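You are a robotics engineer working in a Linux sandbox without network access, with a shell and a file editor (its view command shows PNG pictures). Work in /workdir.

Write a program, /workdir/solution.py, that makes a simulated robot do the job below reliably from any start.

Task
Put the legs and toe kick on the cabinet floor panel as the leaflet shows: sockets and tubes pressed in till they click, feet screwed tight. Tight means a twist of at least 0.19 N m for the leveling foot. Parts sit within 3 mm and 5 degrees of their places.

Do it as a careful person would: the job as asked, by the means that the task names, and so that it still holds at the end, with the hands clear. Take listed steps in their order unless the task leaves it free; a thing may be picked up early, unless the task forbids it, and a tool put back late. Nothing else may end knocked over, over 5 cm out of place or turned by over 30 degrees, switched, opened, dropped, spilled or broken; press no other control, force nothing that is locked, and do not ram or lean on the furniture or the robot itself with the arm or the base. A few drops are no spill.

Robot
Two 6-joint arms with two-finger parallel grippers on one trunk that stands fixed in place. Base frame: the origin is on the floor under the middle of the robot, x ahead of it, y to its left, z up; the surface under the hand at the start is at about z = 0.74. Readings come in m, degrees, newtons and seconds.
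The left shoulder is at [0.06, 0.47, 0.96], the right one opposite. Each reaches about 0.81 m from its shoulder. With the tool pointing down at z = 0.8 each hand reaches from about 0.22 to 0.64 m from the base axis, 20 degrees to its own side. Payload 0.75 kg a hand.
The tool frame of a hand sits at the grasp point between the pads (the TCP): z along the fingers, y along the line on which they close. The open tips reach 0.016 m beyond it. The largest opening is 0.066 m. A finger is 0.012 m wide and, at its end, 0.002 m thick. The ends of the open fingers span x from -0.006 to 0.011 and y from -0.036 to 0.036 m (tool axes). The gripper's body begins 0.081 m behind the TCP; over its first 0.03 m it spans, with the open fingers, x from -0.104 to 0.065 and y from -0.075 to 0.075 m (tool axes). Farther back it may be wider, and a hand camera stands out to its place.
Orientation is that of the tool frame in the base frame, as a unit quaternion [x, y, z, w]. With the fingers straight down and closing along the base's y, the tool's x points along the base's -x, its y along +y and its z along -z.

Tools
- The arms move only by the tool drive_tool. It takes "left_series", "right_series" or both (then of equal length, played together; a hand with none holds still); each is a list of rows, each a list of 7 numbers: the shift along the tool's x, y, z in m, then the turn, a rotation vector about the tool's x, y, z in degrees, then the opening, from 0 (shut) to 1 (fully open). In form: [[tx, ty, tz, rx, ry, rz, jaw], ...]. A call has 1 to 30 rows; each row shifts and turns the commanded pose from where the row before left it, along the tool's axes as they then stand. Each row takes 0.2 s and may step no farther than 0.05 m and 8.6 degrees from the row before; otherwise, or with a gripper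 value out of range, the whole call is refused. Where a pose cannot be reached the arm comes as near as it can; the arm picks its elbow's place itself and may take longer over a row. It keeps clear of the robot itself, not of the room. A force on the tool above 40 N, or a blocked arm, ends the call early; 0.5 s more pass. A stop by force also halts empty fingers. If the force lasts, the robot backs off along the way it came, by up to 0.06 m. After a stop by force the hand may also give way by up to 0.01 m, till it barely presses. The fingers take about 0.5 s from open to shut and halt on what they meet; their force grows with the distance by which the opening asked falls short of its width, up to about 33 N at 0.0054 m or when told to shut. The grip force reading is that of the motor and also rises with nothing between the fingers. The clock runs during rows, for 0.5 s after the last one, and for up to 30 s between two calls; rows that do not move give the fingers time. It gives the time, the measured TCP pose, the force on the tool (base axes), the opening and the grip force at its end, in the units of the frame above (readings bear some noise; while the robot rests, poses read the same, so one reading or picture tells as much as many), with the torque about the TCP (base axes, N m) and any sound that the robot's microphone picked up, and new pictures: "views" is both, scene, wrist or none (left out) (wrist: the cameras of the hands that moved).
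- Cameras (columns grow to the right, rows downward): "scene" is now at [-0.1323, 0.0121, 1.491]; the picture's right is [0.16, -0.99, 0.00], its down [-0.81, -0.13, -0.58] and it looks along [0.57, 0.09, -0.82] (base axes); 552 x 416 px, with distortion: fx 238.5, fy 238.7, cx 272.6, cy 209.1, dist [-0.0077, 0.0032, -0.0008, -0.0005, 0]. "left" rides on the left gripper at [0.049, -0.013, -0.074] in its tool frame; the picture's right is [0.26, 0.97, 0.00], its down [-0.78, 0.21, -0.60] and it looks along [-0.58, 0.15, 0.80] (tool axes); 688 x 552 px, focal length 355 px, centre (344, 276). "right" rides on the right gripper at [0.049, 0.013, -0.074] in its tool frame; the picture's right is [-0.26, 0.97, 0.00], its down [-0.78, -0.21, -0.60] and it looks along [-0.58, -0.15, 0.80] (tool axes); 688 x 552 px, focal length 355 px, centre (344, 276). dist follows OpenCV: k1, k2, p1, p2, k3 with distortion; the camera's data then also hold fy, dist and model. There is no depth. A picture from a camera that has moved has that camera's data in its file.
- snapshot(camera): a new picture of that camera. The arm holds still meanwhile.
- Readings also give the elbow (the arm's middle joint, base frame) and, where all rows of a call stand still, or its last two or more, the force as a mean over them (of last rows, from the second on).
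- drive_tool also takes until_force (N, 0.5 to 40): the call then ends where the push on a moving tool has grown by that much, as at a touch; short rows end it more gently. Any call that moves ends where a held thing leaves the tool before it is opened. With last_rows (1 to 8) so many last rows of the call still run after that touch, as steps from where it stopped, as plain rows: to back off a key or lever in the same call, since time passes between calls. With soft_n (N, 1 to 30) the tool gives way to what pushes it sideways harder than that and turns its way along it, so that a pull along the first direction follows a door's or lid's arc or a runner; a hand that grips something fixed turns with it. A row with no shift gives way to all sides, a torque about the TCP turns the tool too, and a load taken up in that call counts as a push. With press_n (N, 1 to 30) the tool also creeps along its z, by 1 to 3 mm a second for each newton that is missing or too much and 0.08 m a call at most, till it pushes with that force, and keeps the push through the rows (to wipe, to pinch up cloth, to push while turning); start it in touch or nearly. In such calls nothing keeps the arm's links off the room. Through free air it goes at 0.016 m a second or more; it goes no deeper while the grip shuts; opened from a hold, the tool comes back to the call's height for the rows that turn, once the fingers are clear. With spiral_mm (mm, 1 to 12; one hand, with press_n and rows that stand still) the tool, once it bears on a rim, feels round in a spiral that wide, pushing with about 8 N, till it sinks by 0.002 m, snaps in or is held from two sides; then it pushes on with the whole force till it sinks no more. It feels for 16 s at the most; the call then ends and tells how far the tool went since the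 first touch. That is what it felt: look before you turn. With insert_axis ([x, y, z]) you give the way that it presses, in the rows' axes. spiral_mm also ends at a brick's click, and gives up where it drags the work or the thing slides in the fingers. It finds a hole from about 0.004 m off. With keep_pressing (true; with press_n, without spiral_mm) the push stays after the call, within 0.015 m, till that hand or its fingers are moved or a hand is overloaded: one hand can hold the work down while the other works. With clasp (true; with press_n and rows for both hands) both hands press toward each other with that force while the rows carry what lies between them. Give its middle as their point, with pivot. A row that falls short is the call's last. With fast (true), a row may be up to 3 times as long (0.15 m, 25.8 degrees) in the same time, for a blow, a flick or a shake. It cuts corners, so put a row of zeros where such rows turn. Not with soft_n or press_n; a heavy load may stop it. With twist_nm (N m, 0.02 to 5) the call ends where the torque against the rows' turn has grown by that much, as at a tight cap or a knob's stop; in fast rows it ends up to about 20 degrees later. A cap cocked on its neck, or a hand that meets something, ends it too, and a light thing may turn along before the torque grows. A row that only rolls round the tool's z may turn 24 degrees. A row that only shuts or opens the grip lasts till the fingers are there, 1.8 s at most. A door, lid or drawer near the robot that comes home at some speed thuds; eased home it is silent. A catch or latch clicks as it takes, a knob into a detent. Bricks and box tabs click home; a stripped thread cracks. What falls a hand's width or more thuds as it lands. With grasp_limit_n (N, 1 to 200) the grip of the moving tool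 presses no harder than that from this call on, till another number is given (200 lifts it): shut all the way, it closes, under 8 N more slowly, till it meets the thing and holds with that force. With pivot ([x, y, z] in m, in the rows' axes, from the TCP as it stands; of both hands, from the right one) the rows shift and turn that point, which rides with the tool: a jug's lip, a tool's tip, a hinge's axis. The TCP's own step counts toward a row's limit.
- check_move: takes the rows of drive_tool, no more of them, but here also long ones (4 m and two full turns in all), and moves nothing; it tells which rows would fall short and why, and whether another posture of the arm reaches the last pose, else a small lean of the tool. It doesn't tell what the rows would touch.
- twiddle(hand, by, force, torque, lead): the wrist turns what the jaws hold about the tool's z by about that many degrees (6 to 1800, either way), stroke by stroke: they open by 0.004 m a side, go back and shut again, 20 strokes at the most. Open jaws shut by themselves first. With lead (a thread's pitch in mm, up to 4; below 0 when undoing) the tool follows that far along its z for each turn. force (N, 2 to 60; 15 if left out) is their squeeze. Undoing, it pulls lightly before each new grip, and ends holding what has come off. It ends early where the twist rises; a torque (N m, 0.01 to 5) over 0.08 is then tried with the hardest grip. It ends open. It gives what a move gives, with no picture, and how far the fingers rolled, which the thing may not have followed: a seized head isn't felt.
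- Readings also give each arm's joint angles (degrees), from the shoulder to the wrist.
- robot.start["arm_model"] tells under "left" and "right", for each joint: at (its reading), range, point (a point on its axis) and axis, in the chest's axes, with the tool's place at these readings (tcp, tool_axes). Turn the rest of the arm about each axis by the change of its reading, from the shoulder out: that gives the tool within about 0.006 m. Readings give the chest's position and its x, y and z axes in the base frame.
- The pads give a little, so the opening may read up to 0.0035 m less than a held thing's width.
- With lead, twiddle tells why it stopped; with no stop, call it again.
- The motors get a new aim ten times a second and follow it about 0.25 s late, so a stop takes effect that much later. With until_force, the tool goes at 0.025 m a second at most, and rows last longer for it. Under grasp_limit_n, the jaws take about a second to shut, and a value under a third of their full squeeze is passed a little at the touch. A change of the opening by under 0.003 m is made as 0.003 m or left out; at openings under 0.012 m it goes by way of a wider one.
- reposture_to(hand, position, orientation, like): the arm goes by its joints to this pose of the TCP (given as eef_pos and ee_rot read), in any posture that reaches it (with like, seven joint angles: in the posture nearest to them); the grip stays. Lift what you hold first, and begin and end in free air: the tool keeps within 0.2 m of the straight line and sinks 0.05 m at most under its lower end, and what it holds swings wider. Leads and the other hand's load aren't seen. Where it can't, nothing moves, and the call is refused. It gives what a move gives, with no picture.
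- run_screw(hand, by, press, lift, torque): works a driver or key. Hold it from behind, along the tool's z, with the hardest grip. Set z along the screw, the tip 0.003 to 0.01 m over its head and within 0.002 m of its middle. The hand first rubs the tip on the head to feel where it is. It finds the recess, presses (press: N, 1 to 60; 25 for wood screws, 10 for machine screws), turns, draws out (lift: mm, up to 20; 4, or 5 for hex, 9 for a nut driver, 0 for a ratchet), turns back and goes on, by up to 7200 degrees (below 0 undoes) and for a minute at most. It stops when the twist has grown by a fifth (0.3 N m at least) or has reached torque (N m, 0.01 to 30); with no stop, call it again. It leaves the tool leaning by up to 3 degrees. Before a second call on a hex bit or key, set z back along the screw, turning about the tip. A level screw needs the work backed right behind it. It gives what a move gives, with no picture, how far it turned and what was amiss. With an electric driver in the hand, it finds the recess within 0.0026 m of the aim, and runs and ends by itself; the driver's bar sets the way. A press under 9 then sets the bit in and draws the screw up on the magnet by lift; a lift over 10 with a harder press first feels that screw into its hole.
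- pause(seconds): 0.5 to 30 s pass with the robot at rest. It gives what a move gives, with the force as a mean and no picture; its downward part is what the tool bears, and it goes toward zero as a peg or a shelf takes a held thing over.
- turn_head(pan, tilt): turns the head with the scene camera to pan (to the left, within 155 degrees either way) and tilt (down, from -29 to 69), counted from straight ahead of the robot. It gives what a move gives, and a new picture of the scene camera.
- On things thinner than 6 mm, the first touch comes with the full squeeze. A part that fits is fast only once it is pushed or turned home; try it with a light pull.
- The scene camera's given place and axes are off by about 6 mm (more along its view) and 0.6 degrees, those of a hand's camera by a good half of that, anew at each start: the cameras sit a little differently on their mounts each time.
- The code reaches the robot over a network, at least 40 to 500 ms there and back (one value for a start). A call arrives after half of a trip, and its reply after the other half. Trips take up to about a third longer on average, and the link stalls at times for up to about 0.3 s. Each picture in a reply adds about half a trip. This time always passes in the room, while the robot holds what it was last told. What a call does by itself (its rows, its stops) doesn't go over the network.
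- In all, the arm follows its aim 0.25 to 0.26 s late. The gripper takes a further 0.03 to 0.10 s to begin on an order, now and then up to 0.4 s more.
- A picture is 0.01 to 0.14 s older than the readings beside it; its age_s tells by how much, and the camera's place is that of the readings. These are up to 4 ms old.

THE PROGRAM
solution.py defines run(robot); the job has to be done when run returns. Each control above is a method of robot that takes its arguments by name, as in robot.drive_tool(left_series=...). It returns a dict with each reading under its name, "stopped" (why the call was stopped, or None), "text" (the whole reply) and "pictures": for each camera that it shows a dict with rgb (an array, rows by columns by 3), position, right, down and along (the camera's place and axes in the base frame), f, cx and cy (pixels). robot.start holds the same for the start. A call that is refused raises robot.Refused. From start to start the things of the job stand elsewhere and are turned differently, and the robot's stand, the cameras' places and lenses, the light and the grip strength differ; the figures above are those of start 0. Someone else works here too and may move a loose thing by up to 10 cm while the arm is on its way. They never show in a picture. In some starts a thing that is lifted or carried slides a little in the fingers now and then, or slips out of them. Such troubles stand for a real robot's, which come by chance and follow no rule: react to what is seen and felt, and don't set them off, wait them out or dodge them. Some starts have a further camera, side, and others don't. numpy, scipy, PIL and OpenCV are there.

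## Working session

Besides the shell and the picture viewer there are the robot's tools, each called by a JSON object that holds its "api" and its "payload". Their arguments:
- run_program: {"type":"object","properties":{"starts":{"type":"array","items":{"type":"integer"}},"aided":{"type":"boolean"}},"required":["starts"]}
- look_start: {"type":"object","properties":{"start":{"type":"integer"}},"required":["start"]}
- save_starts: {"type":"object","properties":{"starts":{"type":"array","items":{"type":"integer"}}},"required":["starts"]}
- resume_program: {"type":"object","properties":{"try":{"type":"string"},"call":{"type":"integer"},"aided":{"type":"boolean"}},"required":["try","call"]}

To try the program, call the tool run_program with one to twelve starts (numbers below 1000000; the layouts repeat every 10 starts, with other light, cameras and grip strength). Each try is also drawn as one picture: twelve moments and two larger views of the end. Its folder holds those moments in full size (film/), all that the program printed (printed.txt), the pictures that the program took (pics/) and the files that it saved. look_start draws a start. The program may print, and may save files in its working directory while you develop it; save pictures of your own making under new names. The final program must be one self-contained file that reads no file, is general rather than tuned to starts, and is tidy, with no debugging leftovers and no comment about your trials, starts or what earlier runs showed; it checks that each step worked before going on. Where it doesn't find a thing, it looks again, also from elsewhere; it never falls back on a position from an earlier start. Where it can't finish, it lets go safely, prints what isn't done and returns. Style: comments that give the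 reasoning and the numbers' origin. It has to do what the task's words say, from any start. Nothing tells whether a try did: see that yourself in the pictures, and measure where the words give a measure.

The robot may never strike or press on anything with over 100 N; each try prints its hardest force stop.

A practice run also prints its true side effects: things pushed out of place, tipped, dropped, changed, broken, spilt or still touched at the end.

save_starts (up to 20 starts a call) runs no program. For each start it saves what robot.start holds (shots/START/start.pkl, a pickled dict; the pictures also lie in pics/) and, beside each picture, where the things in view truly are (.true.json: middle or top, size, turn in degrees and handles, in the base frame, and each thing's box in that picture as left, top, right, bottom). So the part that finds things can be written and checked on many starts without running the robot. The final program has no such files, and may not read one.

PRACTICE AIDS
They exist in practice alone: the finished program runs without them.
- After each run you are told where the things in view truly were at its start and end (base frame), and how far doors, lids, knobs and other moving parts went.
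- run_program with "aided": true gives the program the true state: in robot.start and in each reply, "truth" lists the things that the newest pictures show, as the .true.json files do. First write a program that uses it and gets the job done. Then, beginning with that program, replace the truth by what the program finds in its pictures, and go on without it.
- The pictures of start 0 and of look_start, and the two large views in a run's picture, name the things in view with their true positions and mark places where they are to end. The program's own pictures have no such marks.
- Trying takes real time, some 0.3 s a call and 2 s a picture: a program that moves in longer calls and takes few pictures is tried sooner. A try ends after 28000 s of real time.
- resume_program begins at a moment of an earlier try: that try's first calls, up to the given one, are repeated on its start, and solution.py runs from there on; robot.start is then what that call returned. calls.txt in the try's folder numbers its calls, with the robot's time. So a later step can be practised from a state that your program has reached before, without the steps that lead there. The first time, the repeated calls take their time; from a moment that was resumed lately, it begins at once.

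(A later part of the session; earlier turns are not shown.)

```bash
cd /workdir && cat src/20_shapes.py src/25_parts.py
```

```text
# ---------------------------------------------------------------------------
# Shapes: every thing is a few blocks and rings along its own z
# ---------------------------------------------------------------------------

# Colours of faces that look up, in middling light.
WOOD, WHITE, BLUE = (200, 165, 118), (222, 218, 215), (72, 110, 180)
BLACK, HOLE, SLATE = (62, 60, 61), (80, 70, 60), (95, 90, 96)
ORANGE, GREY, RUBBER = (235, 120, 45), (170, 168, 172), (70, 68, 68)


class Block:
    def __init__(self, x, y, z, colour, sides=None):
        """Extents in mm. `sides` are the colours of the x and y faces."""
        self.low, self.high = np.array([x, y, z], float).T * MM
        self.colours = np.array([*(sides or (colour, colour)), colour], float)

    def hit(self, eye, rays):
        """Where rays enter: distance (inf for a miss), normal and colour."""
        rays = np.where(np.abs(rays) < 1e-9, 1e-9, rays)
        a, b = (self.low - eye) / rays, (self.high - eye) / rays
        near, far = np.minimum(a, b), np.maximum(a, b).min(1)
        face, t = near.argmax(1), near.max(1)
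        return np.where((t < far) & (t > 0), t, np.inf), -np.eye(3)[face] * np.sign(rays), self.colours[face]

    def edges(self, eye, step):
        """Points on the edges, and the edges' directions there."""
        for axis in range(3):
            n = int((self.high - self.low)[axis] / step)
            values = [[low, high] for low, high in zip(self.low, self.high)]
            values[axis] = np.linspace(self.low[axis], self.high[axis], n + 2)[1:-1]
            points = grid(*values)
            yield points, np.tile(np.eye(3)[axis], (len(points), 1))

    def distance(self, points):
        return outside(np.maximum(self.low - points, points - self.high))


class Ring:
    def __init__(self, diameter, z, colour, bore=0.0, centre=(0, 0)):
        """Sizes in mm; with no bore it is a cylinder."""
        self.radius, self.bore = diameter * MM / 2, bore * MM / 2
        self.centre = np.array([*centre, 0.0]) * MM
        self.low = self.centre + [-self.radius, -self.radius, z[0] * MM]
        self.high = self.centre + [self.radius, self.radius, z[1] * MM]
        self.colour = np.array(colour, float)

    def hit(self, eye, rays):
        eye = eye - self.centre
        a, b = np.sum(rays[:, :2] ** 2, 1) + 1e-12, rays[:, :2] @ eye[:2]

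        def crossings(radius):
            d = b * b - a * (eye[:2] @ eye[:2] - radius ** 2)
            half = np.where(d > 0, np.sqrt(np.abs(d)), -np.inf)
            return (-b - half) / a, (-b + half) / a

        rise = np.where(np.abs(rays[:, 2]) < 1e-9, 1e-9, rays[:, 2])
        ends = np.sort([(self.low[2] - eye[2]) / rise, (self.high[2] - eye[2]) / rise], 0)
        enter, leave = crossings(self.radius)
        t, wall = np.maximum(enter, ends[0]), (enter > ends[0]) * 1.0
        if self.bore:
            into, out = crossings(self.bore)
            hollow = (into < t) & (t < out)
            t, wall = np.where(hollow, out, t), np.where(hollow, -1.0, wall)
        met = (t < np.minimum(leave, ends[1])) & (t > 0)
        normal = unit((eye + np.where(met, t, 0)[:, None] * rays) * [1, 1, 0]) * wall[:, None]
        normal[:, 2] = (wall == 0) * -np.sign(rise)
        return np.where(met, t, np.inf), normal, np.tile(self.colour, (len(t), 1))

    def edges(self, eye, step):
        for radius in filter(None, (self.radius, self.bore)):
            a = np.linspace(0, 2 * np.pi, max(8, int(2 * np.pi * radius / step)), endpoint=False)
            out = np.stack([np.cos(a), np.sin(a), 0 * a], 1)
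            for z in (self.low[2], self.high[2]):
                yield self.centre + radius * out + z * UP, np.cross(UP, out)
        eye = eye - self.centre
        if norm(eye[:2]) > self.radius:
            z = np.linspace(self.low[2], self.high[2], int((self.high - self.low)[2] / step) + 2)[1:-1]
            for side in (-1, 1):
                a = np.arctan2(eye[1], eye[0]) + side * np.arccos(self.radius / norm(eye[:2]))
                foot = self.centre + self.radius * np.array([np.cos(a), np.sin(a), 0])
                yield foot + z[:, None] * UP, np.tile(UP, (len(z), 1))

    def distance(self, points):
        r, z = norm(points[..., :2] - self.centre[:2]), points[..., 2]
        return outside(np.stack([r - self.radius, np.maximum(self.low[2] - z, z - self.high[2])], -1))


def outside(excess):
    """Signed distance to a shape, from the excess over its bounds along each axis."""
    return norm(np.maximum(excess, 0)) + np.minimum(reduce(np.maximum, excess.T), 0)


@dataclass(eq=False)
class Kind:
    name: str
    solids: list
    symmetry: int = 360     # degrees about z after which it looks the same; 0 if round
    width: float = 0.0      # between the pads (m)
    holds: tuple = ()       # where the pads meet it: height and the fingertips' lead (mm), and a cost
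    rests: tuple = (0,)     # its lean about y (degrees) in each pose in which it can lie

    def __post_init__(self):
        low, high = np.min([s.low for s in self.solids], 0), np.max([s.high for s in self.solids], 0)
        self.middle, self.radius = (low + high) / 2, norm(high - low) / 2
        self.corners = grid(*zip(low, high))
        self.bulk = [s for s in self.solids if s.high[2] - s.low[2] > MM]      # without the prints
        self.outline = np.concatenate([points for s in self.bulk for points, _ in s.edges(np.array([1.0, 0, 0]), 0.012)])

    def rest(self, rotation):
        """Turned so, with its middle over the origin and its lowest point at z = 0."""
        x, y, _ = apply(rotation, self.middle[None])[0]
        return shift(-x, -y, -apply(rotation, self.outline)[:, 2].min()) @ rotation

    def lies(self):
        """Its poses at rest, 15 degrees apart where they look different."""
        return [turn("z", yaw) @ self.rest(turn("y", lean)) for lean in self.rests
                for yaw in range(0, 360 if lean % 180 else self.symmetry or 1, 15)]


@dataclass(eq=False)
class Thing:
    kind: Kind
    pose: np.ndarray
    evidence: float = 0.0   # that a tube's ends are the right way round

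    @property
    def middle(self):
        return apply(self.pose, self.kind.middle[None])[0]

    def moved(self, T):
        return replace(self, pose=T @ self.pose)

    def settled(self, move, eye):
        """After a move that was seen from `eye`, but still at rest: at the same height and lean."""
        ray = self.moved(move).middle - eye
        middle = eye + ray * (self.middle[2] - eye[2]) / ray[2]
        return self.moved(shift(*middle) @ turn("z", heading(move[:3, 0])) @ shift(*-self.middle))


# The kit, measured in pictures (mm). Each part's frame has z along the leg.
LEGS = [(-66, -135), (-66, 135), (82, -135), (82, 135)]     # the front pair first
PEGS = grid([-19, 19], [-19, 19])
EDGING = (150, 125, 90)
PANEL = Kind("panel", [Block((-130, 130), (-190, 190), (-18, 0), WHITE, sides=(EDGING, EDGING)),
                       Block((-85, -61), (-50, 50), (0, 0.02), BLUE)]
             + [Ring(9.5, (0, 0.02), HOLE, centre=peg + leg) for leg in LEGS for peg in PEGS])
SOCKET = Kind("socket", [Block((-27.7, 27.7), (-27.7, 27.7), (10, 15), BLACK), Ring(41.6, (15, 38.8), BLACK, bore=32.7)]
              + [Ring(9, (0, 10), BLACK, centre=peg) for peg in PEGS],
              symmetry=90, width=0.042, holds=[(28, 10, 0)])
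TUBE = Kind("tube", [Ring(31.6, (0, 61), BLACK), Ring(31.6, (61, 85), BLACK, bore=25)],
            symmetry=0, width=0.032, holds=[(62, 12, 0), (42, 12, 0.5), (23, 12, 1), (42, 4, 4), (42, 1, 9)], rests=(0, 90))
CLIP = Kind("clip", [Ring(44, (0, 14.2), ORANGE, bore=33.4), Block((-34, -20), (-7.2, 7.2), (0, 5), ORANGE),
                     Block((-37.5, -34), (-7, 7), (0, 32.3), ORANGE)],
            width=0.044, holds=[(9, 6, 0)])
FOOT = Kind("foot", [Ring(51, (20, 34), GREY), Ring(23.5, (0, 20), (120, 120, 122)),
                     Ring(43.3, (34, 34.02), RUBBER, bore=37.5)],
            symmetry=0, width=0.052, holds=[(27, 11, 0)])
BOARD = Kind("board", [Block((-8, 8), (-190, 190), (0, 98), WOOD, sides=(SLATE, WOOD))] + [
    block for y in (-135, 135) for block in (Block((14.8, 17.2), (y - 12.9, y + 12.9), (39, 62), ORANGE),
                                             Block((8, 14.8), (y - 12.9, y - 9.6), (39, 62), ORANGE),
                                             Block((8, 14.8), (y + 9.6, y + 12.9), (39, 62), ORANGE))],
    width=0.016, holds=[(72, 12, 0), (82, 10, 1)])
PANEL_Z = TABLE_Z + 0.018
```

```bash
cd /workdir && cat src/40_arm.py
```

```text
# ---------------------------------------------------------------------------
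# Moving an arm
# ---------------------------------------------------------------------------

OPEN = 0.066
TIP = 0.016             # the fingertips' reach beyond the TCP
PAD_X = 0.003           # the middle of the pads along the tool's x
# A finger's sections in the tool's frame, from pictures: z, least and most x, thickness (mm).
FINGER = np.array([(16, -1, 7, 2), (0, -6, 13, 7), (-30, -16, 23, 19), (-48, -21, 31, 22),
                   (-62, -21, 27, 25), (-81, -16, 20, 28)]) * MM

# The servos, fitted to their commands, readings and forces. Friction keeps a joint
# PLAY degrees short of its command, and LOADED_PLAY more at a full lever, where it
# also sinks by SAG. It pushes with STIFFNESS N m for each degree that it is held back.
PLAY = np.array([0.17, 0.1, 0.22, 0.1, 0.08, 0.25])
LOADED_PLAY = np.array([0, 0.4, 0.2, 0, 0.05, 0])
SAG = np.array([0, 0.75, 0.45, 0.5, 0.55, 0])
STIFFNESS = np.array([1.0, 3.8, 3.7, 0.75, 1.4, 0.47])

# How well one picture of the panel fixes the camera (m, degrees).
SIGHTING_SPREAD = np.array([0.0004] * 3 + [0.07] * 3)


def finger_corners(gap, sections=FINGER):
    """Indexed by finger, section and corner."""
    return np.array([[[(x, side * (gap / 2 + y), z) for x in (low, high) for y in (0, thickness)]
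                      for z, low, high, thickness in sections] for side in (-1, 1)])


class Link:
    """The robot, with its newest readings and what it has heard."""

    def __init__(self, robot):
        self.robot = robot
        self.readings = dict(robot.start)
        self.heard = ""

    def call(self, control, **arguments):
        reply = getattr(self.robot, control)(**arguments)
        self.readings.update(reply)
        self.heard += f" {reply.get('heard', '')}"
        return reply


class Arm(Kinematics):
    def __init__(self, side, link):
        super().__init__(side, link.readings)
        self.link = link
        self.opening = OPEN
        self.shunned = []       # postures in which the present step has gone wrong
        self.load = None        # the held thing, posed in the tool's frame
        self.rebase(self.read_pose(link.readings))

    def rebase(self, aim):
        self.aim = aim              # the commanded pose, as the robot reckons it
        self.play = np.zeros(6)     # where each joint stands within its friction band
        self.checks = 0             # free moves that have confirmed the aim since

    def band(self, q):
        return PLAY + LOADED_PLAY * np.abs(self.levers(q))

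    def qualms(self, q):
        """A cost for postures like the shunned ones, so that a step is tried anew in another way."""
        return sum(4 * np.exp(-(norm(np.nan_to_num(q - other)) / 25) ** 2) for other in self.shunned)

    def confirm_aim(self):
        """After a stop or a press the robot's aim is known only roughly; in free air the readings tell it."""
        self.checks += 1
        q = self.q
        told = self.links(q - SAG * self.levers(q) + self.play)[2]
        self.aim = self.aim @ from_step(to_step(inv(self.aim) @ told) * max(1 / self.checks, 0.25))

    @property
    def here(self):
        return self.tool_at(self.link.readings)

    @property
    def q(self):
        q = self.solve(self.read_pose(self.link.readings))
        return q if np.isfinite(q).all() else self.read_joints(self.link.readings)

    @property
    def gap(self):
        return self.link.readings[self.side + "_finger_gap"]

    @property
    def force(self):
        return np.array(self.link.readings[self.side + "_ft_force"])

    @property
    def holds(self):
        """The pads give, so the gap reads up to 3.5 mm under the load's width."""
        return self.load is not None and -0.006 < self.gap - self.load.kind.width < 0.003

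    @property
    def held(self):
        return self.load.moved(self.here)

    def command(self, joints, rest=1, **options):
        """Play a series of commanded joint angles. Returns why it stopped early, or None."""
        aims = np.concatenate([[self.aim], self.links(np.reshape(joints, (-1, 6)))[2]])
        aims = np.concatenate([aims, np.repeat(aims[-1:], rest, 0)])
        commanded = self.solve(aims)
        for change, band in zip(np.nan_to_num(np.diff(commanded, axis=0)), np.nan_to_num(self.band(commanded[1:]))):
            self.play = np.clip(self.play + change, -band, band)
        rows = [[*map(float, step), self.opening / OPEN] for step in np.round(to_step(inv(aims[:-1]) @ aims[1:]), 7) + 0.0]
        for first in range(0, len(rows), 30):
            reply = self.link.call("drive_tool", **{self.side + "_series": rows[first:first + 30]}, **options)
            stopped = reply["stopped"] or next((reply[key] for key in reply if "out of reach" in key), None)
            if stopped or "press_n" in options:
                self.rebase(self.read_pose(reply))
                return stopped
        self.aim = aims[-1]
        return None

    def _rows(self, corners, stride):
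        """Straight lines in the joints' space, cut into rows of at most `stride` m and 8.3 degrees.

        The force is reckoned from the motors, so speeding up reads as a push, the more so
        with the elbow stretched. Rows are therefore shorter there, and at the start."""
        path, shares, way = [], np.linspace(0, 1, 41), 0.0
        for a, b in zip(corners[:-1], corners[1:]):
            q = a + shares[:, None] * (b - a)
            poses = self.links(q)[2]
            steps = to_step(inv(poses[:-1]) @ poses[1:])
            ways = way + np.cumsum(norm(steps[:, :3]))
            longest = np.minimum(np.clip(0.0009 * (q[1:, 2] - 15), 0.012, 0.04), np.minimum(0.012 + 0.6 * ways, stride))
            rows = np.cumsum([0, *np.maximum(norm(steps[:, :3]) / longest, norm(steps[:, 3:]) / 8.3) + 1e-9])
            path += list(a + np.interp(np.linspace(0, rows[-1], int(rows[-1]) + 2)[1:], rows, shares)[:, None] * (b - a))
            way = ways[-1]

    def _commanded(self):
        joints = self.solve(self.aim)
        return joints if np.isfinite(joints).all() else self.q

    def move(self, waypoints, stride=0.04, exact=False, **options):
        """Bring the joints' readings through the waypoints, allowing for sag and friction.

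        With `exact`, the present difference from the servo model is carried along."""
        corners = np.array([self.q, *waypoints])
        start = self._commanded()
        offset = (start - self.q + SAG * self.levers(self.q) - self.play) * exact
        commands, play = [start], self.play
        for a, b in zip(corners[:-1], corners[1:]):
            # A joint is left alone if its move would shift the tool by under 0.4 mm.
            play = np.where(np.abs(b - a) > [0.04, 0.04, 0.06, 0.15, 0.1, 0.3], np.sign(b - a) * self.band(b), play)
            # The friction band is crossed first, so that all joints set off together.
            commands += [q + offset - SAG * self.levers(q) + play for q in (a, b)[len(commands) > 1 or not exact:]]
        return self.command(self._rows(np.array(commands), stride), **options)

    def follow(self, poses, stride=0.012, **options):
        """Take the tool through poses that begin where it is."""
        path = self.joints(poses)
        if not np.all(self.slack(path) > -8):
            return "out of reach"
        return self.move(path[1:] - path[0] + self.q, stride, **options)

    def slide(self, T, stride=0.012, **options):
        """Move the tool in a straight line to T."""
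        here = self.here
        step = to_step(inv(here) @ T)
        shares = np.linspace(0, 1, int(max(norm(step[:3]) / 0.03, norm(step[3:]) / 10)) + 2)
        return self.follow(here @ from_step(shares[:, None] * step), stride, **options)

    def roll(self, degrees, **options):
        """Turn the last joint alone; such rows may be 24 degrees long."""
        count = int(abs(degrees) / 23.5) + 1
        return self.command(np.linspace(0, 1, count + 1)[1:, None] * [0, 0, 0, 0, 0, degrees] + self._commanded(), **options)

    def settle(self, T, tolerance=0.0008, tries=3):
        """Slide to T, and correct until the readings agree."""
        for _ in range(tries):
            stopped = self.slide(T, exact=True)
            miss = to_step(inv(T) @ self.here)
            if stopped or (norm(miss[:3]) < tolerance and norm(miss[3:]) < 0.6):
                return stopped
        return None

    def descend(self, T, tolerance=0.0009):
        """Come down to within 3 mm over T, exactly in line with it.

        The joints keep moving one way, so their friction stays the same and the corrections hold."""
        for _ in range(3):
            for height in (0.016, 0.009, 0.004, 0.001):
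                stopped = self.slide(shift(z=height) @ T, exact=True, rest=2)
                miss = (self.here - T)[:3, 3]
                if stopped or miss[2] < 0.003:
                    break
            stopped = stopped or self.push(0 * UP)
            trace("descend", mm(inv(at(T)) @ at(self.here)), self.force)
            if stopped or norm((self.here - T)[:2, 3]) < tolerance:
                break
            tolerance *= 1.5
        return stopped

    def push(self, forces, rest=2):
        """Lean on what the tool touches with a force (base axes), or with a series of them.

        Sending the tool straight on would push sideways as well, because the
        arm is stiffer in some directions than in others."""
        q = self.q
        bends = np.atleast_2d(forces) @ self.jacobian(q)[:3] / STIFFNESS
        targets = q - SAG * self.levers(q) + bends + np.clip(bends, -self.band(q), self.band(q))
        return self.command([*self._rows(np.array([self._commanded(), targets[0]]), 0.006), *targets[1:]], rest=rest)

    def grip(self, opening, rest=2, **options):
        self.opening = min(opening, OPEN)
        return self.command([], rest=rest, **options)

    def look(self):
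        picture = self.link.call("snapshot", camera=self.side)["pictures"][self.side]
        view = View(picture, self.here @ self.camera())
        hidden = view.hidden.astype(np.uint8)
        for finger in view.project(apply(self.here, finger_corners(self.gap)[:, :-1])):
            for pair in zip(finger[:-1], finger[1:]):
                cv2.fillConvexPoly(hidden, cv2.convexHull(np.concatenate(pair).clip(-9999, 9999).astype(np.int32)), 1)
        view.hidden = cv2.dilate(hidden, np.ones((9, 9))) > 0
        return view

    def calibrate(self, sightings):
        """Fit the errors to pairs of a reply and the camera's true pose."""
        q = np.array([self.read_joints(reply) for reply, _ in sightings])
        fine = at(np.array([self.read_pose(reply) for reply, _ in sightings])) @ inv(at(self.links(q)[2]))
        truth = inv(np.array([pose for _, pose in sightings]))

        def residuals(x):
            self.errors = x * self.SPREAD
            misses = to_step(truth @ fine @ self.tool(q) @ self.camera()) / SIGHTING_SPREAD
            return np.concatenate([misses.ravel() / np.sqrt(1 + (misses.ravel() / 4) ** 2) ** 0.5, x])

        x = least_squares(residuals, self.errors / self.SPREAD, method="lm").x
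        return np.abs(residuals(x)[:-21]).reshape(-1, 6).max(1)
```

```bash
cd /workdir && cat src/30_vision.py src/50_world.py
```

```text
# ---------------------------------------------------------------------------
# Seeing: shapes are fitted to the edges in a picture
# ---------------------------------------------------------------------------

GAMMA = 2.2


class View:
    """A picture with the pose of its camera. `hidden` marks the fingers."""

    def __init__(self, picture, pose):
        # Lenses blur the light, not the coded values: edges lie true in the former.
        self.light = cv2.GaussianBlur((picture["rgb"].astype(np.float32) / 255) ** GAMMA, (0, 0), 0.6)
        self.rgb = 255 * self.light ** (1 / GAMMA)
        self.pose = pose
        self.focal = np.array([picture["f"], picture.get("fy", picture["f"])])
        self.centre = np.array([picture["cx"], picture["cy"]]) - 0.5
        self.lens = picture.get("dist")
        self.hidden = np.zeros(self.rgb.shape[:2], bool)
        self.blurred = lru_cache(lambda blur: cv2.GaussianBlur(self.rgb, (0, 0), blur))

    @property
    def eye(self):
        return self.pose[:3, 3]

    def project(self, points):
        """Pixels of points; those behind or far beside the camera land outside."""
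        local = (points - self.eye) @ self.pose[:3, :3]
        xy = local[..., :2] / np.maximum(local[..., 2:], 1e-4)
        if self.lens is not None:
            k1, k2, p1, p2, k3 = self.lens
            x, y = np.clip(xy[..., 0], -2, 2), np.clip(xy[..., 1], -2, 2)
            r = x * x + y * y
            xy = xy * (1 + r * (k1 + r * (k2 + r * k3)))[..., None] + np.stack(
                [2 * p1 * x * y + p2 * (r + 2 * x * x), p1 * (r + 2 * y * y) + 2 * p2 * x * y], -1)
        return xy * self.focal + self.centre

    def shows(self, pixels, border=4):
        height, width = self.hidden.shape
        inside = np.all((pixels > border) & (pixels < [width - 1 - border, height - 1 - border]), -1)
        return inside & ~lookup(self.hidden, pixels)


def lookup(image, pixels):
    u = np.clip(pixels[..., 0] + 0.5, 0, image.shape[1] - 1).astype(int)
    v = np.clip(pixels[..., 1] + 0.5, 0, image.shape[0] - 1).astype(int)
    return image[v, u]


def cast(eye, rays, things):
    """What unit rays meet first: distance, colour and index of the thing (-1: the table)."""
    depth = np.full(len(rays), np.inf)
    colour, owner = np.tile(np.array(WOOD, float), (len(rays), 1)), np.full(len(rays), -1)
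    for index, thing in enumerate(things):
        near = np.nonzero(norm(np.cross(rays, thing.middle - eye)) < thing.kind.radius)[0]
        if not len(near):
            continue
        R = thing.pose[:3, :3]
        local_eye, local_rays = (eye - thing.pose[:3, 3]) @ R, rays[near] @ R
        for solid in thing.kind.solids:
            t, normal, paint = solid.hit(local_eye, local_rays)
            first = t < depth[near]
            # The light comes from above: walls are about 0.6 times as bright as tops.
            shade = 0.6 + 0.4 * np.maximum(normal[first] @ R[2], -0.3)
            depth[near[first]], colour[near[first]], owner[near[first]] = t[first], paint[first] * shade[:, None], index
    return depth, colour, owner


@dataclass
class Edges:
    """Points on the edges that a view should show."""
    points: np.ndarray
    normals: np.ndarray     # across the edge, in the picture
    change: np.ndarray      # of the colour along the normal
    either: np.ndarray      # where only its size counts, not its sense

    def match(self, changes):
        """Seen changes of the colour (last but one axis: the points), as shares of the expected ones."""
        return np.where(self.either, 0.8 * norm(changes), np.sum(changes * unit(self.change), -1)) / norm(self.change)

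    @property
    def trust(self):
        """Faint edges, as between two black faces, come and go with the light."""
        return np.clip(norm(self.change) / 130, 0, 1) ** 1.5


def expected_edges(view, things, others=(), spacing=3.0):
    """The visible edges of `things`, about `spacing` pixels apart."""
    pieces = []
    for thing in things:
        eye = apply(inv(thing.pose), view.eye[None])[0]
        step = spacing * norm(thing.middle - view.eye) / view.focal[0]
        pieces += [(apply(thing.pose, points), along @ thing.pose[:3, :3].T)
                   for solid in thing.kind.solids for points, along in solid.edges(eye, step)]
    points, along = map(np.concatenate, zip(*pieces))
    keep = view.shows(view.project(points))
    points, along = points[keep], along[keep]
    rays, reach = unit(points - view.eye), norm(points - view.eye)
    across = unit(np.cross(rays, along)) * 0.8 / view.focal[0]
    depth, colour, owner = cast(view.eye, unit(np.concatenate([rays, rays + across, rays - across])), [*things, *others])
    depth, colour, owner = depth.reshape(3, -1), colour.reshape(3, -1, 3), owner.reshape(3, -1)
    pixels = view.project(points)
    tangents = unit(view.project(points + 1e-4 * along) - pixels)
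    normals = tangents[:, ::-1] * [1, -1]
    normals *= np.sign(np.sum(normals * (view.project(points + across * reach[:, None]) - pixels), 1))[:, None]
    # Close under a thing, its shadow takes about half of the table's light.
    colour *= np.where(owner < 0, np.clip(0.55 + (points[:, 2] - TABLE_Z) / 0.05, 0.55, 1), 1)[..., None]
    change = colour[1] - colour[2]
    # Two faces of one colour differ by their light alone, which the hand's shadow may even out.
    plain = (owner[1] == owner[2]) & (norm(unit(colour[1]) - unit(colour[2])) < 1e-3)
    change[plain] = unit(change[plain]) * np.minimum(norm(change[plain]), 55)[:, None]
    # Orange may be lighter or darker than the wood behind it. And short
    # of the table's edge there is the robot's stand, which is as dark as the parts.
    orange = (angle(colour[1:], np.array(ORANGE)) < 1).any(0)
    ground = view.eye[0] + rays[:, 0] * (TABLE_Z - view.eye[2]) / np.minimum(rays[:, 2], -0.01)
    either = (owner[1:] < 0).any(0) & (orange | (ground < TABLE_EDGE))
    change[either] = unit(change[either]) * np.where(orange[either], 130, 80)[:, None]
    keep = (depth[0] > reach - 0.0004) & (norm(change) > 20) & (norm(np.cross(rays, along)) > 0.25)
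    # A block's hidden and seen edges may coincide in the picture: keep one of them.
    keep[keep] &= np.isin(np.arange(keep.sum()), np.unique(np.round(pixels[keep]), axis=0, return_index=True)[1])
    return Edges(points[keep], normals[keep], change[keep], either[keep])


def find_edges(view, edges, scale):
    """For each point, how far along its normal the picture has such an edge (NaN: none)."""
    if not len(edges.points):
        return np.zeros(0)
    offsets = span(2 * scale + 2, 0.5)
    pixels = view.project(edges.points)[:, None] + offsets[:, None] * edges.normals[:, None]
    sideways = edges.normals[:, None, ::-1] * [1, -1]
    light = sum(cv2.remap(view.light, (pixels + k * sideways).astype(np.float32), None, cv2.INTER_LINEAR,
                          borderMode=cv2.BORDER_REPLICATE) for k in (-1.2, 0, 1.2)) / 3

    def rise(profile):
        """Over 2 pixels."""
        return edges.match(np.swapaxes(profile[:, 4:] - profile[:, :-4], 0, 1)).T

    steep, strength, offsets = rise(light), rise(255 * light ** (1 / GAMMA))[:, 1:-1], offsets[3:-3]
    left, mid, right = steep[:, :-2], steep[:, 1:-1], steep[:, 2:]
    peak = (mid > left) & (mid >= right) & (strength > 0.1) & ~lookup(view.hidden, pixels[:, 3:-3])
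    merit = peak * np.minimum(strength, 0.6) * np.exp(-0.5 * (offsets / scale) ** 2)
    best = np.arange(len(merit)), merit.argmax(1)
    fine = 0.25 * (left[best] - right[best]) / np.minimum(left[best] - 2 * mid[best] + right[best], -1e-12)
    return np.where(merit[best] > 0, offsets[best[1]] + fine, np.nan)


@dataclass
class Fit:
    move: np.ndarray        # takes the things to where they are seen
    found: float            # edge points that the pictures confirm, weighed by their trust
    sought: float
    spread: np.ndarray      # standard errors, along and about the frame's axes

    @property
    def share(self):
        return self.found / max(self.sought, 1)

    @property
    def merit(self):
        return self.found - 0.7 * (self.sought - self.found)


def fit(views, things, others, frame, sigma, scales=(4, 2, 1.2), start=np.eye(4)):
    """Move `things` as one body so that their edges meet those in the views.

    `sigma` tells how far they may be off along and about the axes of `frame`;
    `scales` are the search widths of the rounds, in pixels."""
    sigma = np.asarray(sigma, float)
    step = to_step(inv(frame) @ start @ frame)
    for scale in scales:
        here = frame @ from_step(step)
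        moved = [thing.moved(here @ inv(frame)) for thing in things]
        slopes, gaps, trusts = [], [], []
        for view in views:
            edges = expected_edges(view, moved, others)
            pixels = view.project(edges.points)
            pull = np.stack([np.sum((view.project(edges.points + 1e-5 * axis) - pixels) * edges.normals, 1)
                             for axis in frame[:3, :3].T], 1) / 1e-5
            lever = (edges.points - here[:3, 3]) @ frame[:3, :3]
            slopes.append(np.hstack([pull, np.radians(np.cross(lever, pull))]))
            gaps.append(find_edges(view, edges, scale))
            trusts.append(edges.trust)
        gap, trust = np.concatenate(gaps), np.concatenate(trusts)
        seen = ~np.isnan(gap)
        J, gap = np.concatenate(slopes)[seen] * sigma, gap[seen]
        change = np.zeros(6)
        for width in np.array([2, 1, 0.6, 0.4, 0.4]) * scale:
            # Neighbouring points err together, so each counts as good to a pixel only.
            weight = trust[seen] * (1 + ((gap - J @ change) / width) ** 2) ** -2 / max(1, scale / 2) ** 2
            information = J.T @ (J * weight[:, None]) + np.eye(6)
            change = np.linalg.solve(information, J.T @ (gap * weight) - step / sigma)
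        step = step + change * sigma
    return Fit(frame @ from_step(step) @ inv(frame), trust[seen] @ (np.abs(gap - J @ change) < scale * 0.8), trust.sum(),
               np.sqrt(np.diag(inv(information))) * sigma)


def best_moves(view, things, others, moves, blur, count):
    """Those of many small moves that lay the things' edges best on the picture's, and how well."""
    edges = expected_edges(view, things, others, spacing=2 * blur)
    if not len(edges.points):
        return moves[:1], [0.0]
    smooth = view.blurred(blur)
    pixels = view.project(apply(moves, edges.points))
    step = blur * edges.normals
    rise = edges.match(lookup(smooth, pixels + step) - lookup(smooth, pixels - step))
    merit = (np.clip(rise, -0.4, 0.4) - 0.12) * view.shows(pixels) @ edges.trust
    chosen = []
    for index in np.argsort(-merit)[:300]:
        if all(norm(pixels[index] - pixels[other]).mean() > 2 * blur for other in chosen):
            chosen.append(index)
        if len(chosen) == count:
            break
    return moves[chosen], merit[chosen]


def search(views, things, others, frame, sigma, steps, blur=3.0, count=3):
    """Like fit, from the best of many steps of `frame` in the first view."""
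    moves, _ = best_moves(views[0], things, others, frame @ from_step(steps) @ inv(frame), blur, count)
    return max((fit(views, things, others, frame, sigma, (2 * blur, blur, 2, 1.2), move) for move in moves),
               key=lambda result: result.merit)


# ---------------------------------------------------------------------------
# What stands where, and ways between the things
# ---------------------------------------------------------------------------

AMPLE = 0.016           # more room than this is as good as any


class Trouble(Exception):
    """A step did not go as planned."""


@lru_cache
def hand_points(gap):
    """Points on a hand (tool's frame), and the room that each needs."""
    z = np.array([16, 11, 5, -2, -10, -20, -30, -40, -50, -65]) * MM
    sections = np.stack([np.interp(-z, -FINGER[:, 0], column) for column in FINGER.T], 1)
    corners = finger_corners(gap, sections)
    fingers = np.concatenate([corners, (corners[:, :, :2] + corners[:, :, 2:]) / 2], 2).reshape(-1, 3)
    rail = grid([-22, 0, 22], span(75, 25), [-81, -111])
    camera = grid([42, 63], [-25, 0, 25], [-72, -98])
    bracket = grid([-102, -78, -52], [-27, 0, 27], [-83, -108, -133])
    body = np.concatenate([rail, camera, bracket]) * MM
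    wrist = np.outer([-0.135, -0.165, -0.2], UP)
    return (np.concatenate([fingers, body, wrist]),
            np.concatenate([0.001 + 0.05 * (TIP - fingers[:, 2]), [0.008] * len(body), [0.055] * len(wrist)]))


def clearance(points, radii, things):
    """The least room between each set of balls and the things, up to AMPLE."""
    flat, radii = points.reshape(-1, 3), np.broadcast_to(radii, points.shape[:-1]).ravel()
    room = np.full(len(flat), AMPLE)
    lows, highs = np.ascontiguousarray(flat.T) - (radii + AMPLE), np.ascontiguousarray(flat.T) + (radii + AMPLE)
    least, most = lows.min(1), highs.max(1)
    for thing in things:
        corners = apply(thing.pose, thing.kind.corners)
        low, high = corners.min(0), corners.max(0)
        if np.all(least < high) and np.all(most > low):
            near = np.nonzero(np.all((lows < high[:, None]) & (highs > low[:, None]), 0))[0]
            local = apply(inv(thing.pose), flat[near])
            for solid in thing.kind.bulk:
                room[near] = np.minimum(room[near], solid.distance(local) - radii[near])
    return room.reshape(points.shape[:-1]).min(-1)


def hand_room(T, gap, things):
    """The least spare room round a hand at each of the poses T."""
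    points, needs = hand_points(round(gap, 3))
    return clearance(apply(T, points), needs, things)


def table_room(T, gap):
    points, needs = hand_points(round(gap, 3))
    return (T[..., 2, :3] @ points.T - needs).min(-1) + T[..., 2, 3] - TABLE_Z


HAND_BULK = Kind("hand", [Block((-104, 65), (-75, 75), (-240, -70), BLACK), Block((-21, 31), (-55, 55), (-70, 16), BLACK)])
FOREARM_BULK = Kind("forearm", [Ring(110, (-50, 300), BLACK)])


def bulk(arm):
    """An arm as a thing that is in the way of the other one, or of the head's view."""
    return [Thing(HAND_BULK, arm.here), Thing(FOREARM_BULK, arm.links(arm.q)[0])]


class World:
    def __init__(self, arms):
        self.arms = arms
        # The robot keeps its hands this far from its stand and its shoulders (check_move shows it).
        self.stand = Thing(Kind("stand", [Block((-300, 185), (-800, 800), (600, 845), BLACK)] + [
            Ring(180, (600, arm.shoulder[2] / MM + 70), BLACK, centre=arm.shoulder[:2] / MM) for arm in arms]), np.eye(4))
        self.panel = None
        self.fitted = []        # parts in their places, posed in the panel's frame
        self.loose = []
        self.obstacles = []     # anything else that stands on the table
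        self.top = None         # the cells of the map that are table top
        self.head = None        # the head camera's pose, corrected by the panel
        self.table = None       # those where a part can safely be set down

    @property
    def assembly(self):
        return [self.panel] + [part.moved(self.panel.pose) for part in self.fitted]

    def inset(self, points):
        """How far points lie inside the panel's edge, seen from above."""
        return np.min((0.13, 0.19) - np.abs((points - self.panel.pose[:3, 3]) @ self.panel.pose[:3, :2]), -1)

    def lying(self, kind):
        return [thing for thing in self.loose if thing.kind is kind]

    def known(self, *but):
        return self.assembly + [thing for thing in self.loose if thing not in but]

    def things(self, *but):
        return self.known(*but) + self.obstacles + [self.stand]

    def room(self, arm, q):
        """The least spare room round the arm and its load in each of the postures q."""
        things, T = self.things(), arm.tool(q)
        for other in self.arms:
            if other is not arm:
                things += bulk(other) + ([other.held] if other.load else [])
        elbow, wrist, _ = arm.links(q)
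        forearm = np.linspace(elbow[..., :3, 3], wrist[..., :3, 3], 7, axis=-2)
        gap = arm.load.kind.width if arm.load else arm.opening
        rooms = [hand_room(T, gap, things), table_room(T, gap), clearance(forearm, 0.045, things)]
        if arm.load:
            points = apply(T @ arm.load.pose, arm.load.kind.outline)
            rooms += [clearance(points, 0, things), points[..., 2].min(-1) - TABLE_Z]
        return np.min(rooms, 0)

    def path(self, arm, goal):
        """Waypoints to the posture `goal`: the lowest arch that clears everything, or else a detour; or None."""
        def raised(q, lift, drawn_in=0.0):
            T = arm.links(q)[2]
            inward = unit((arm.shoulder - T[:3, 3]) * [1, 1, 0])
            options = arm.solve(shift(*(lift * UP + np.outer(drawn_in + lift * np.array([0, 0.1, 0.25, 0.5, 0.8]), inward)).T) @ T)
            return next((option for option in options if arm.slack(option) > min(arm.slack(q), 3) - 1), q)

        def ways():
            for drawn_in in (0, 0.04):
                for lifts in sorted(grid(*[[0, 0.03, 0.06, 0.1, 0.15, 0.22]] * 2), key=lambda pair: pair.sum() + pair.max()):
                    yield [raised(q, lift, drawn_in) for q, lift in zip((arm.q, goal), lifts) if lift]
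            # A long load may have to be drawn in, or turned before or after the swing.
            for lift, drawn_in, swing, roll in grid([0.12, 0.2], [0, 0.07, 0.14], [0.5, 0, 1], [0.5, 0, 1]):
                between = arm.q + np.array([swing] * 5 + [roll]) * (goal - arm.q)
                yield [raised(arm.q, lift), raised(between, lift, drawn_in), raised(goal, lift)]

        ends, widest, best = self.room(arm, np.array([arm.q, goal])), 0.002, None
        for corners in ways():
            path = arm._rows(np.array([arm.q, *corners, goal]), 0.012)
            way = np.cumsum(norm(np.diff(arm.links(np.array([arm.q, *path]))[2][:, :3, 3], axis=0)))
            room = self.room(arm, path)
            # Near its ends a way may be as tight as they are.
            margin = room[room < np.minimum(ends[0] + 0.15 * way, ends[1] + 0.15 * (way[-1] - way)) - 0.002].min(initial=AMPLE)
            # The arm cuts corners by about a centimetre, unless it halts at them.
            if margin > 0.015:
                return [*corners, goal]
            if margin > widest:
                widest, best = margin, [q for q in corners for _ in range(3)] + [goal]
        return best
```

```bash
cd /workdir && cat src/60_find.py
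```

```text
# ---------------------------------------------------------------------------
# Finding things: colour tells where to look, edges tell what is there
# ---------------------------------------------------------------------------

# The table seen from above, and the part of it that a hand can get to.
CELL = 0.004
MAP = grid(np.arange(300) * CELL + 0.1, span(1.2, CELL), [TABLE_Z]).reshape(300, -1, 3)
IN_REACH = np.hypot(MAP[..., 0] - 0.06, np.abs(MAP[..., 1]) - 0.47) < 0.82
AHEAD = IN_REACH & (MAP[..., 0] > 0.25) & (np.abs(MAP[..., 1]) < 0.6)
PART_HEIGHT = 0.018     # of a loose part's middle, roughly


def from_above(view, height):
    """The colour that the view has over each cell of the map at this height; NaN where it has none."""
    pixels = view.project(MAP + height * UP)
    return np.where(view.shows(pixels)[..., None], lookup(view.rgb, pixels), np.nan)


def tints(colours, table):
    """Masks of the cells that are plain wood, not wood at all, and white.

    Colours count relative to the table's, which cancels the light and the camera's cast."""
    sample = colours[table & ~np.isnan(colours[..., 0])]
    red, green, blue = np.moveaxis(colours / (np.median(sample, 0) if len(sample) else np.nan), -1, 0)
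    # For the same red, grey has about 1.6 times the blue of this wood, and orange 0.6 times the green.
    grey, orange = blue > 1.22 * red, green < 0.8 * red
    return ~grey & ~orange & (red > 0.7), grey | orange | (red < 0.4), grey & (blue > 1.3)


def disc(radius):
    return (np.hypot(*np.meshgrid(span(radius, CELL), span(radius, CELL))) <= radius).astype(np.uint8)


def grown(mask, radius):
    """Wider by this radius, or narrower if it is below zero."""
    return (cv2.dilate if radius > 0 else cv2.erode)(mask.astype(np.uint8), disc(abs(radius))) > 0


def patches(mask, least):
    """The connected patches of more than `least` square metres, without their holes, largest first."""
    labels, _ = ndimage.label(ndimage.binary_fill_holes(mask))
    areas = np.bincount(labels[labels > 0], minlength=1) * CELL ** 2
    return [labels == label for label in np.argsort(-areas) if areas[label] > least]


def hull(mask):
    corners = cv2.convexHull(np.argwhere(mask)[:, ::-1].astype(np.int32))
    return cv2.fillConvexPoly(np.zeros(mask.shape, np.uint8), corners, 1) > 0


def rectangle(patch):
    """The least rectangle round a patch: a frame with y along its length, and its width and length."""
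    centre, size, yaw = cv2.minAreaRect(MAP[patch][:, :2].astype(np.float32))
    return shift(*centre, TABLE_Z) @ turn("z", yaw + 90 * (size[0] > size[1])), np.sort(size)


def steps(half, step, yaws=(0,)):
    """Level shifts and turns, as steps of a frame."""
    x, y, yaw = grid(span(half, step), span(half, step), yaws).T
    return np.stack([x, y, 0 * x, 0 * x, 0 * x, yaw], 1)


def level(pose, z):
    return shift(*pose[:2, 3], z) @ turn("z", heading(pose[:3, 0]))


def find_panel(view, fitted):
    """The panel's pose as the view has it, or None. Its label and holes tell front from back."""
    for patch in patches(tints(from_above(view, PANEL_Z - TABLE_Z), AHEAD)[2], 0.04):
        frame, size = rectangle(patch)
        if norm(size - (0.26, 0.38)) < 0.05:
            poses = level(frame, PANEL_Z) @ turn("z", np.array([0, 180]))
            fits = [search([view], [Thing(PANEL, pose), *(part.moved(pose) for part in fitted)], [], pose,
                           [0.02, 0.02, 0.006, 0.6, 0.6, 3], steps(0.02, 0.004, span(4, 2)), blur=1.5) for pose in poses]
            best = np.argmax([result.merit for result in fits])
            trace("panel", [(round(f.merit), round(float(f.share), 2)) for f in fits])
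            if fits[best].share > 0.5:
                return fits[best].move @ poses[best]
    return None


def find_room(view, world):
    """The table top, and a fence of posts at the foot of whatever tall white thing stands on it: the leaflet."""
    wood, _, white = tints(from_above(view, 0), AHEAD)
    panel = world.inset(MAP) > -0.04
    # Gaps of a part's size are bridged; narrow wood, such as the table's legs, is left out.
    core = patches(grown(grown(wood & IN_REACH | panel, 0.032), -0.1), 0)[0]
    world.top = grown(hull(grown(core, 0.08) & wood), -0.012)
    world.obstacles = []
    for patch in patches(white & ~panel, 0.02):
        world.top &= ~grown(hull(patch), 0.028)
        rays = (MAP[patch] - view.eye)[:, :2]
        sectors = np.round(heading(rays) / 2)
        feet = [min(rays[sectors == sector], key=norm) for sector in np.unique(sectors)]
        posts = [Ring(80, (0, 300), WHITE, centre=(view.eye[:2] + foot + 0.04 * unit(foot)) / MM) for foot in feet]
        world.obstacles.append(Thing(Kind("leaflet", posts), shift(z=TABLE_Z)))


def find_board(view, world):
    """The board, standing on its edge, or None. Its pockets tell which way it faces."""
    def best_of(poses, half):
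        fits = [search([view], [Thing(BOARD, pose)], world.assembly, pose, [half / 2, half / 2, 0.002, 0.3, 0.3, 6],
                       steps(half, 0.005, span(9, 1.5)), blur=1.5) for pose in poses]
        best = np.argmax([result.merit for result in fits])
        trace("board", [(round(f.merit), round(float(f.share), 2)) for f in fits])
        good = fits[best].share > 0.65 and fits[best].found > 27
        return Thing(BOARD, level(fits[best].move @ poses[best], poses[best][2, 3])) if good else None

    def guesses():
        for board in world.lying(BOARD):
            yield best_of([board.pose], 0.02)
            yield best_of(board.pose @ turn("z", span(36, 18)), 0.11)
        # The board's face covers a strip that is wider than any other part.
        _, foreign, white = tints(from_above(view, 0.05), world.top)
        faces = ndimage.binary_fill_holes(grown(foreign & ~white & grown(world.top, 0.04), CELL))
        for half_width in (0.028, 0.02):
            for frame, size in map(rectangle, patches(grown(grown(faces, -half_width), half_width - CELL), 0.012)):
                if size[0] < 0.17 and 0.3 < size[1] < 0.55:
                    yield best_of(frame @ turn("z", np.array([0, 180])), 0.06)

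    return next(filter(None, guesses()), None)


def oddities(view, world, things):
    """The cells at which the view shows something else than bare table or panel, though none of `things` is there."""
    colours = from_above(view, PART_HEIGHT)
    cells = world.top & ~np.isnan(colours[..., 0])
    _, expected, owner = cast(view.eye, unit(MAP[cells] + PART_HEIGHT * UP - view.eye), things)
    table, panel = np.zeros((2, *cells.shape), bool)
    table[cells], panel[cells] = owner < 0, norm(expected - WHITE) < 5
    # Known things and the picture's blur reach a little beyond their outlines.
    table, panel = (mask & ~grown(cells & ~mask, 0.008) for mask in (table, panel))
    odd = table & tints(colours, table)[1]
    if panel.any():
        odd |= panel & (colours[..., 2] < 0.8 * np.median(colours[panel, 2]))
    return odd


def spots(odd, least=0.16):
    """The middles of patches that cover this share of a part-sized disc."""
    cover = cv2.filter2D(odd.astype(np.float32), -1, disc(0.024) / disc(0.024).sum())
    cover = cv2.GaussianBlur(cover, (0, 0), 2)
    return list(MAP[(cover > least) & (cover >= cv2.dilate(cover, disc(0.028)))] + PART_HEIGHT * UP)


def identify(view, world, spot, kinds):
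    """The part that lies at a spot, or None."""
    frame, known = shift(*spot[:2], PANEL_Z if world.inset(spot) > 0 else TABLE_Z), world.known()
    moves = frame @ from_step(steps(0.03, 0.002)) @ inv(frame)
    fits = []
    for kind in kinds:
        guesses = []
        for lie in kind.lies():
            part = Thing(kind, frame @ lie)
            guesses += [(merit, part.moved(move)) for move, merit in zip(*best_moves(view, [part], known, moves, 2.5, 2))]
        fits += [(fit([view], [part], known, shift(*part.middle), [0.005, 0.005, 0.002, 0.5, 0.5, 10], (6, 4, 2, 1.2)), part)
                 for _, part in sorted(guesses, key=lambda guess: -guess[0])[:8 if kind is TUBE else 3]]
    seen, part = max(fits, key=lambda pair: pair[0].merit)
    trace("identify", part.kind.name, view, part, seen)
    if seen.share < 0.53 or seen.found < 20:
        return None
    part = part.settled(seen.move, view.eye)
    if part.kind is TUBE:
        check_ends(view, part, known)
    return part


def check_ends(view, tube, others):
    """Weigh what the view tells of a tube's ends. Tells whether they had to be swapped."""
    tube.evidence += open_end_evidence(view, tube, others)
    trace("ends", round(tube.evidence, 1))
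    swapped = tube.evidence < 0
    if swapped:
        tube.pose = tube.pose @ shift(z=2 * TUBE.middle[2]) @ turn("x", 180)
    tube.evidence = min(abs(tube.evidence), 2.5)
    return swapped


def open_end_evidence(view, tube, others):
    """Over 1 if the view shows a tube's open end where its pose has it, under -1 if at the other end."""
    def brightness(points):
        """The logarithm of the light at points on the tube; NaN where they are hidden."""
        points = apply(tube.pose, points.reshape(-1, 3))
        pixels = view.project(points)
        free = cast(view.eye, unit(points - view.eye), others)[0] > norm(points - view.eye)
        light = ndimage.map_coordinates(view.light.mean(2), pixels.T[::-1], order=1, mode="nearest")
        return np.where(view.shows(pixels) & free, np.log(light + 1e-3), np.nan)

    def circles(radii, heights, angles):
        r, z, a = grid(radii, heights, np.radians(angles)).T
        return np.stack([r * np.cos(a), r * np.sin(a), z], 1) * MM

    eye = apply(inv(tube.pose), view.eye[None])[0]
    evidence = 0.0
    # Seen end on, a bore has under a quarter of the rim's light; a closed end is even.
    for height, sign in ((85, 1), (0, -1)):
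        if sign * unit(eye - height * MM * UP)[2] > 0.35:
            bore, rim = (brightness(circles(radii, [height], range(0, 360, 15))) for radii in ([3, 6, 9], [14]))
            if np.isfinite(bore).mean() > 0.8 and np.isfinite(rim).mean() > 0.5:
                evidence += sign * np.clip((np.nanmedian(rim) - np.nanpercentile(bore, 25) - 0.7) / 0.25, -2, 3)
    # Seen from the side, a fine seam runs round it 24 mm from the open end.
    heights = np.arange(10, 75, 0.25)
    flank = brightness(circles([15.8], heights, heading(eye) + span(50, 4))).reshape(len(heights), -1)
    lines = ndimage.gaussian_filter1d(flank, 1.5, axis=0) - ndimage.gaussian_filter1d(flank, 4, axis=0)
    counts = np.isfinite(lines).sum(1)
    profile = np.abs(np.nansum(lines, 1)) / np.sqrt(np.maximum(counts, 1))
    if (counts > 5).mean() > 0.25:
        here, there = (profile[np.abs(heights - height) < 3].max() / np.percentile(profile[counts > 5], 75) for height in (61, 24))
        evidence += np.clip((max(here, 3) - max(there, 3)) / 2, -3, 3)
    return evidence
```

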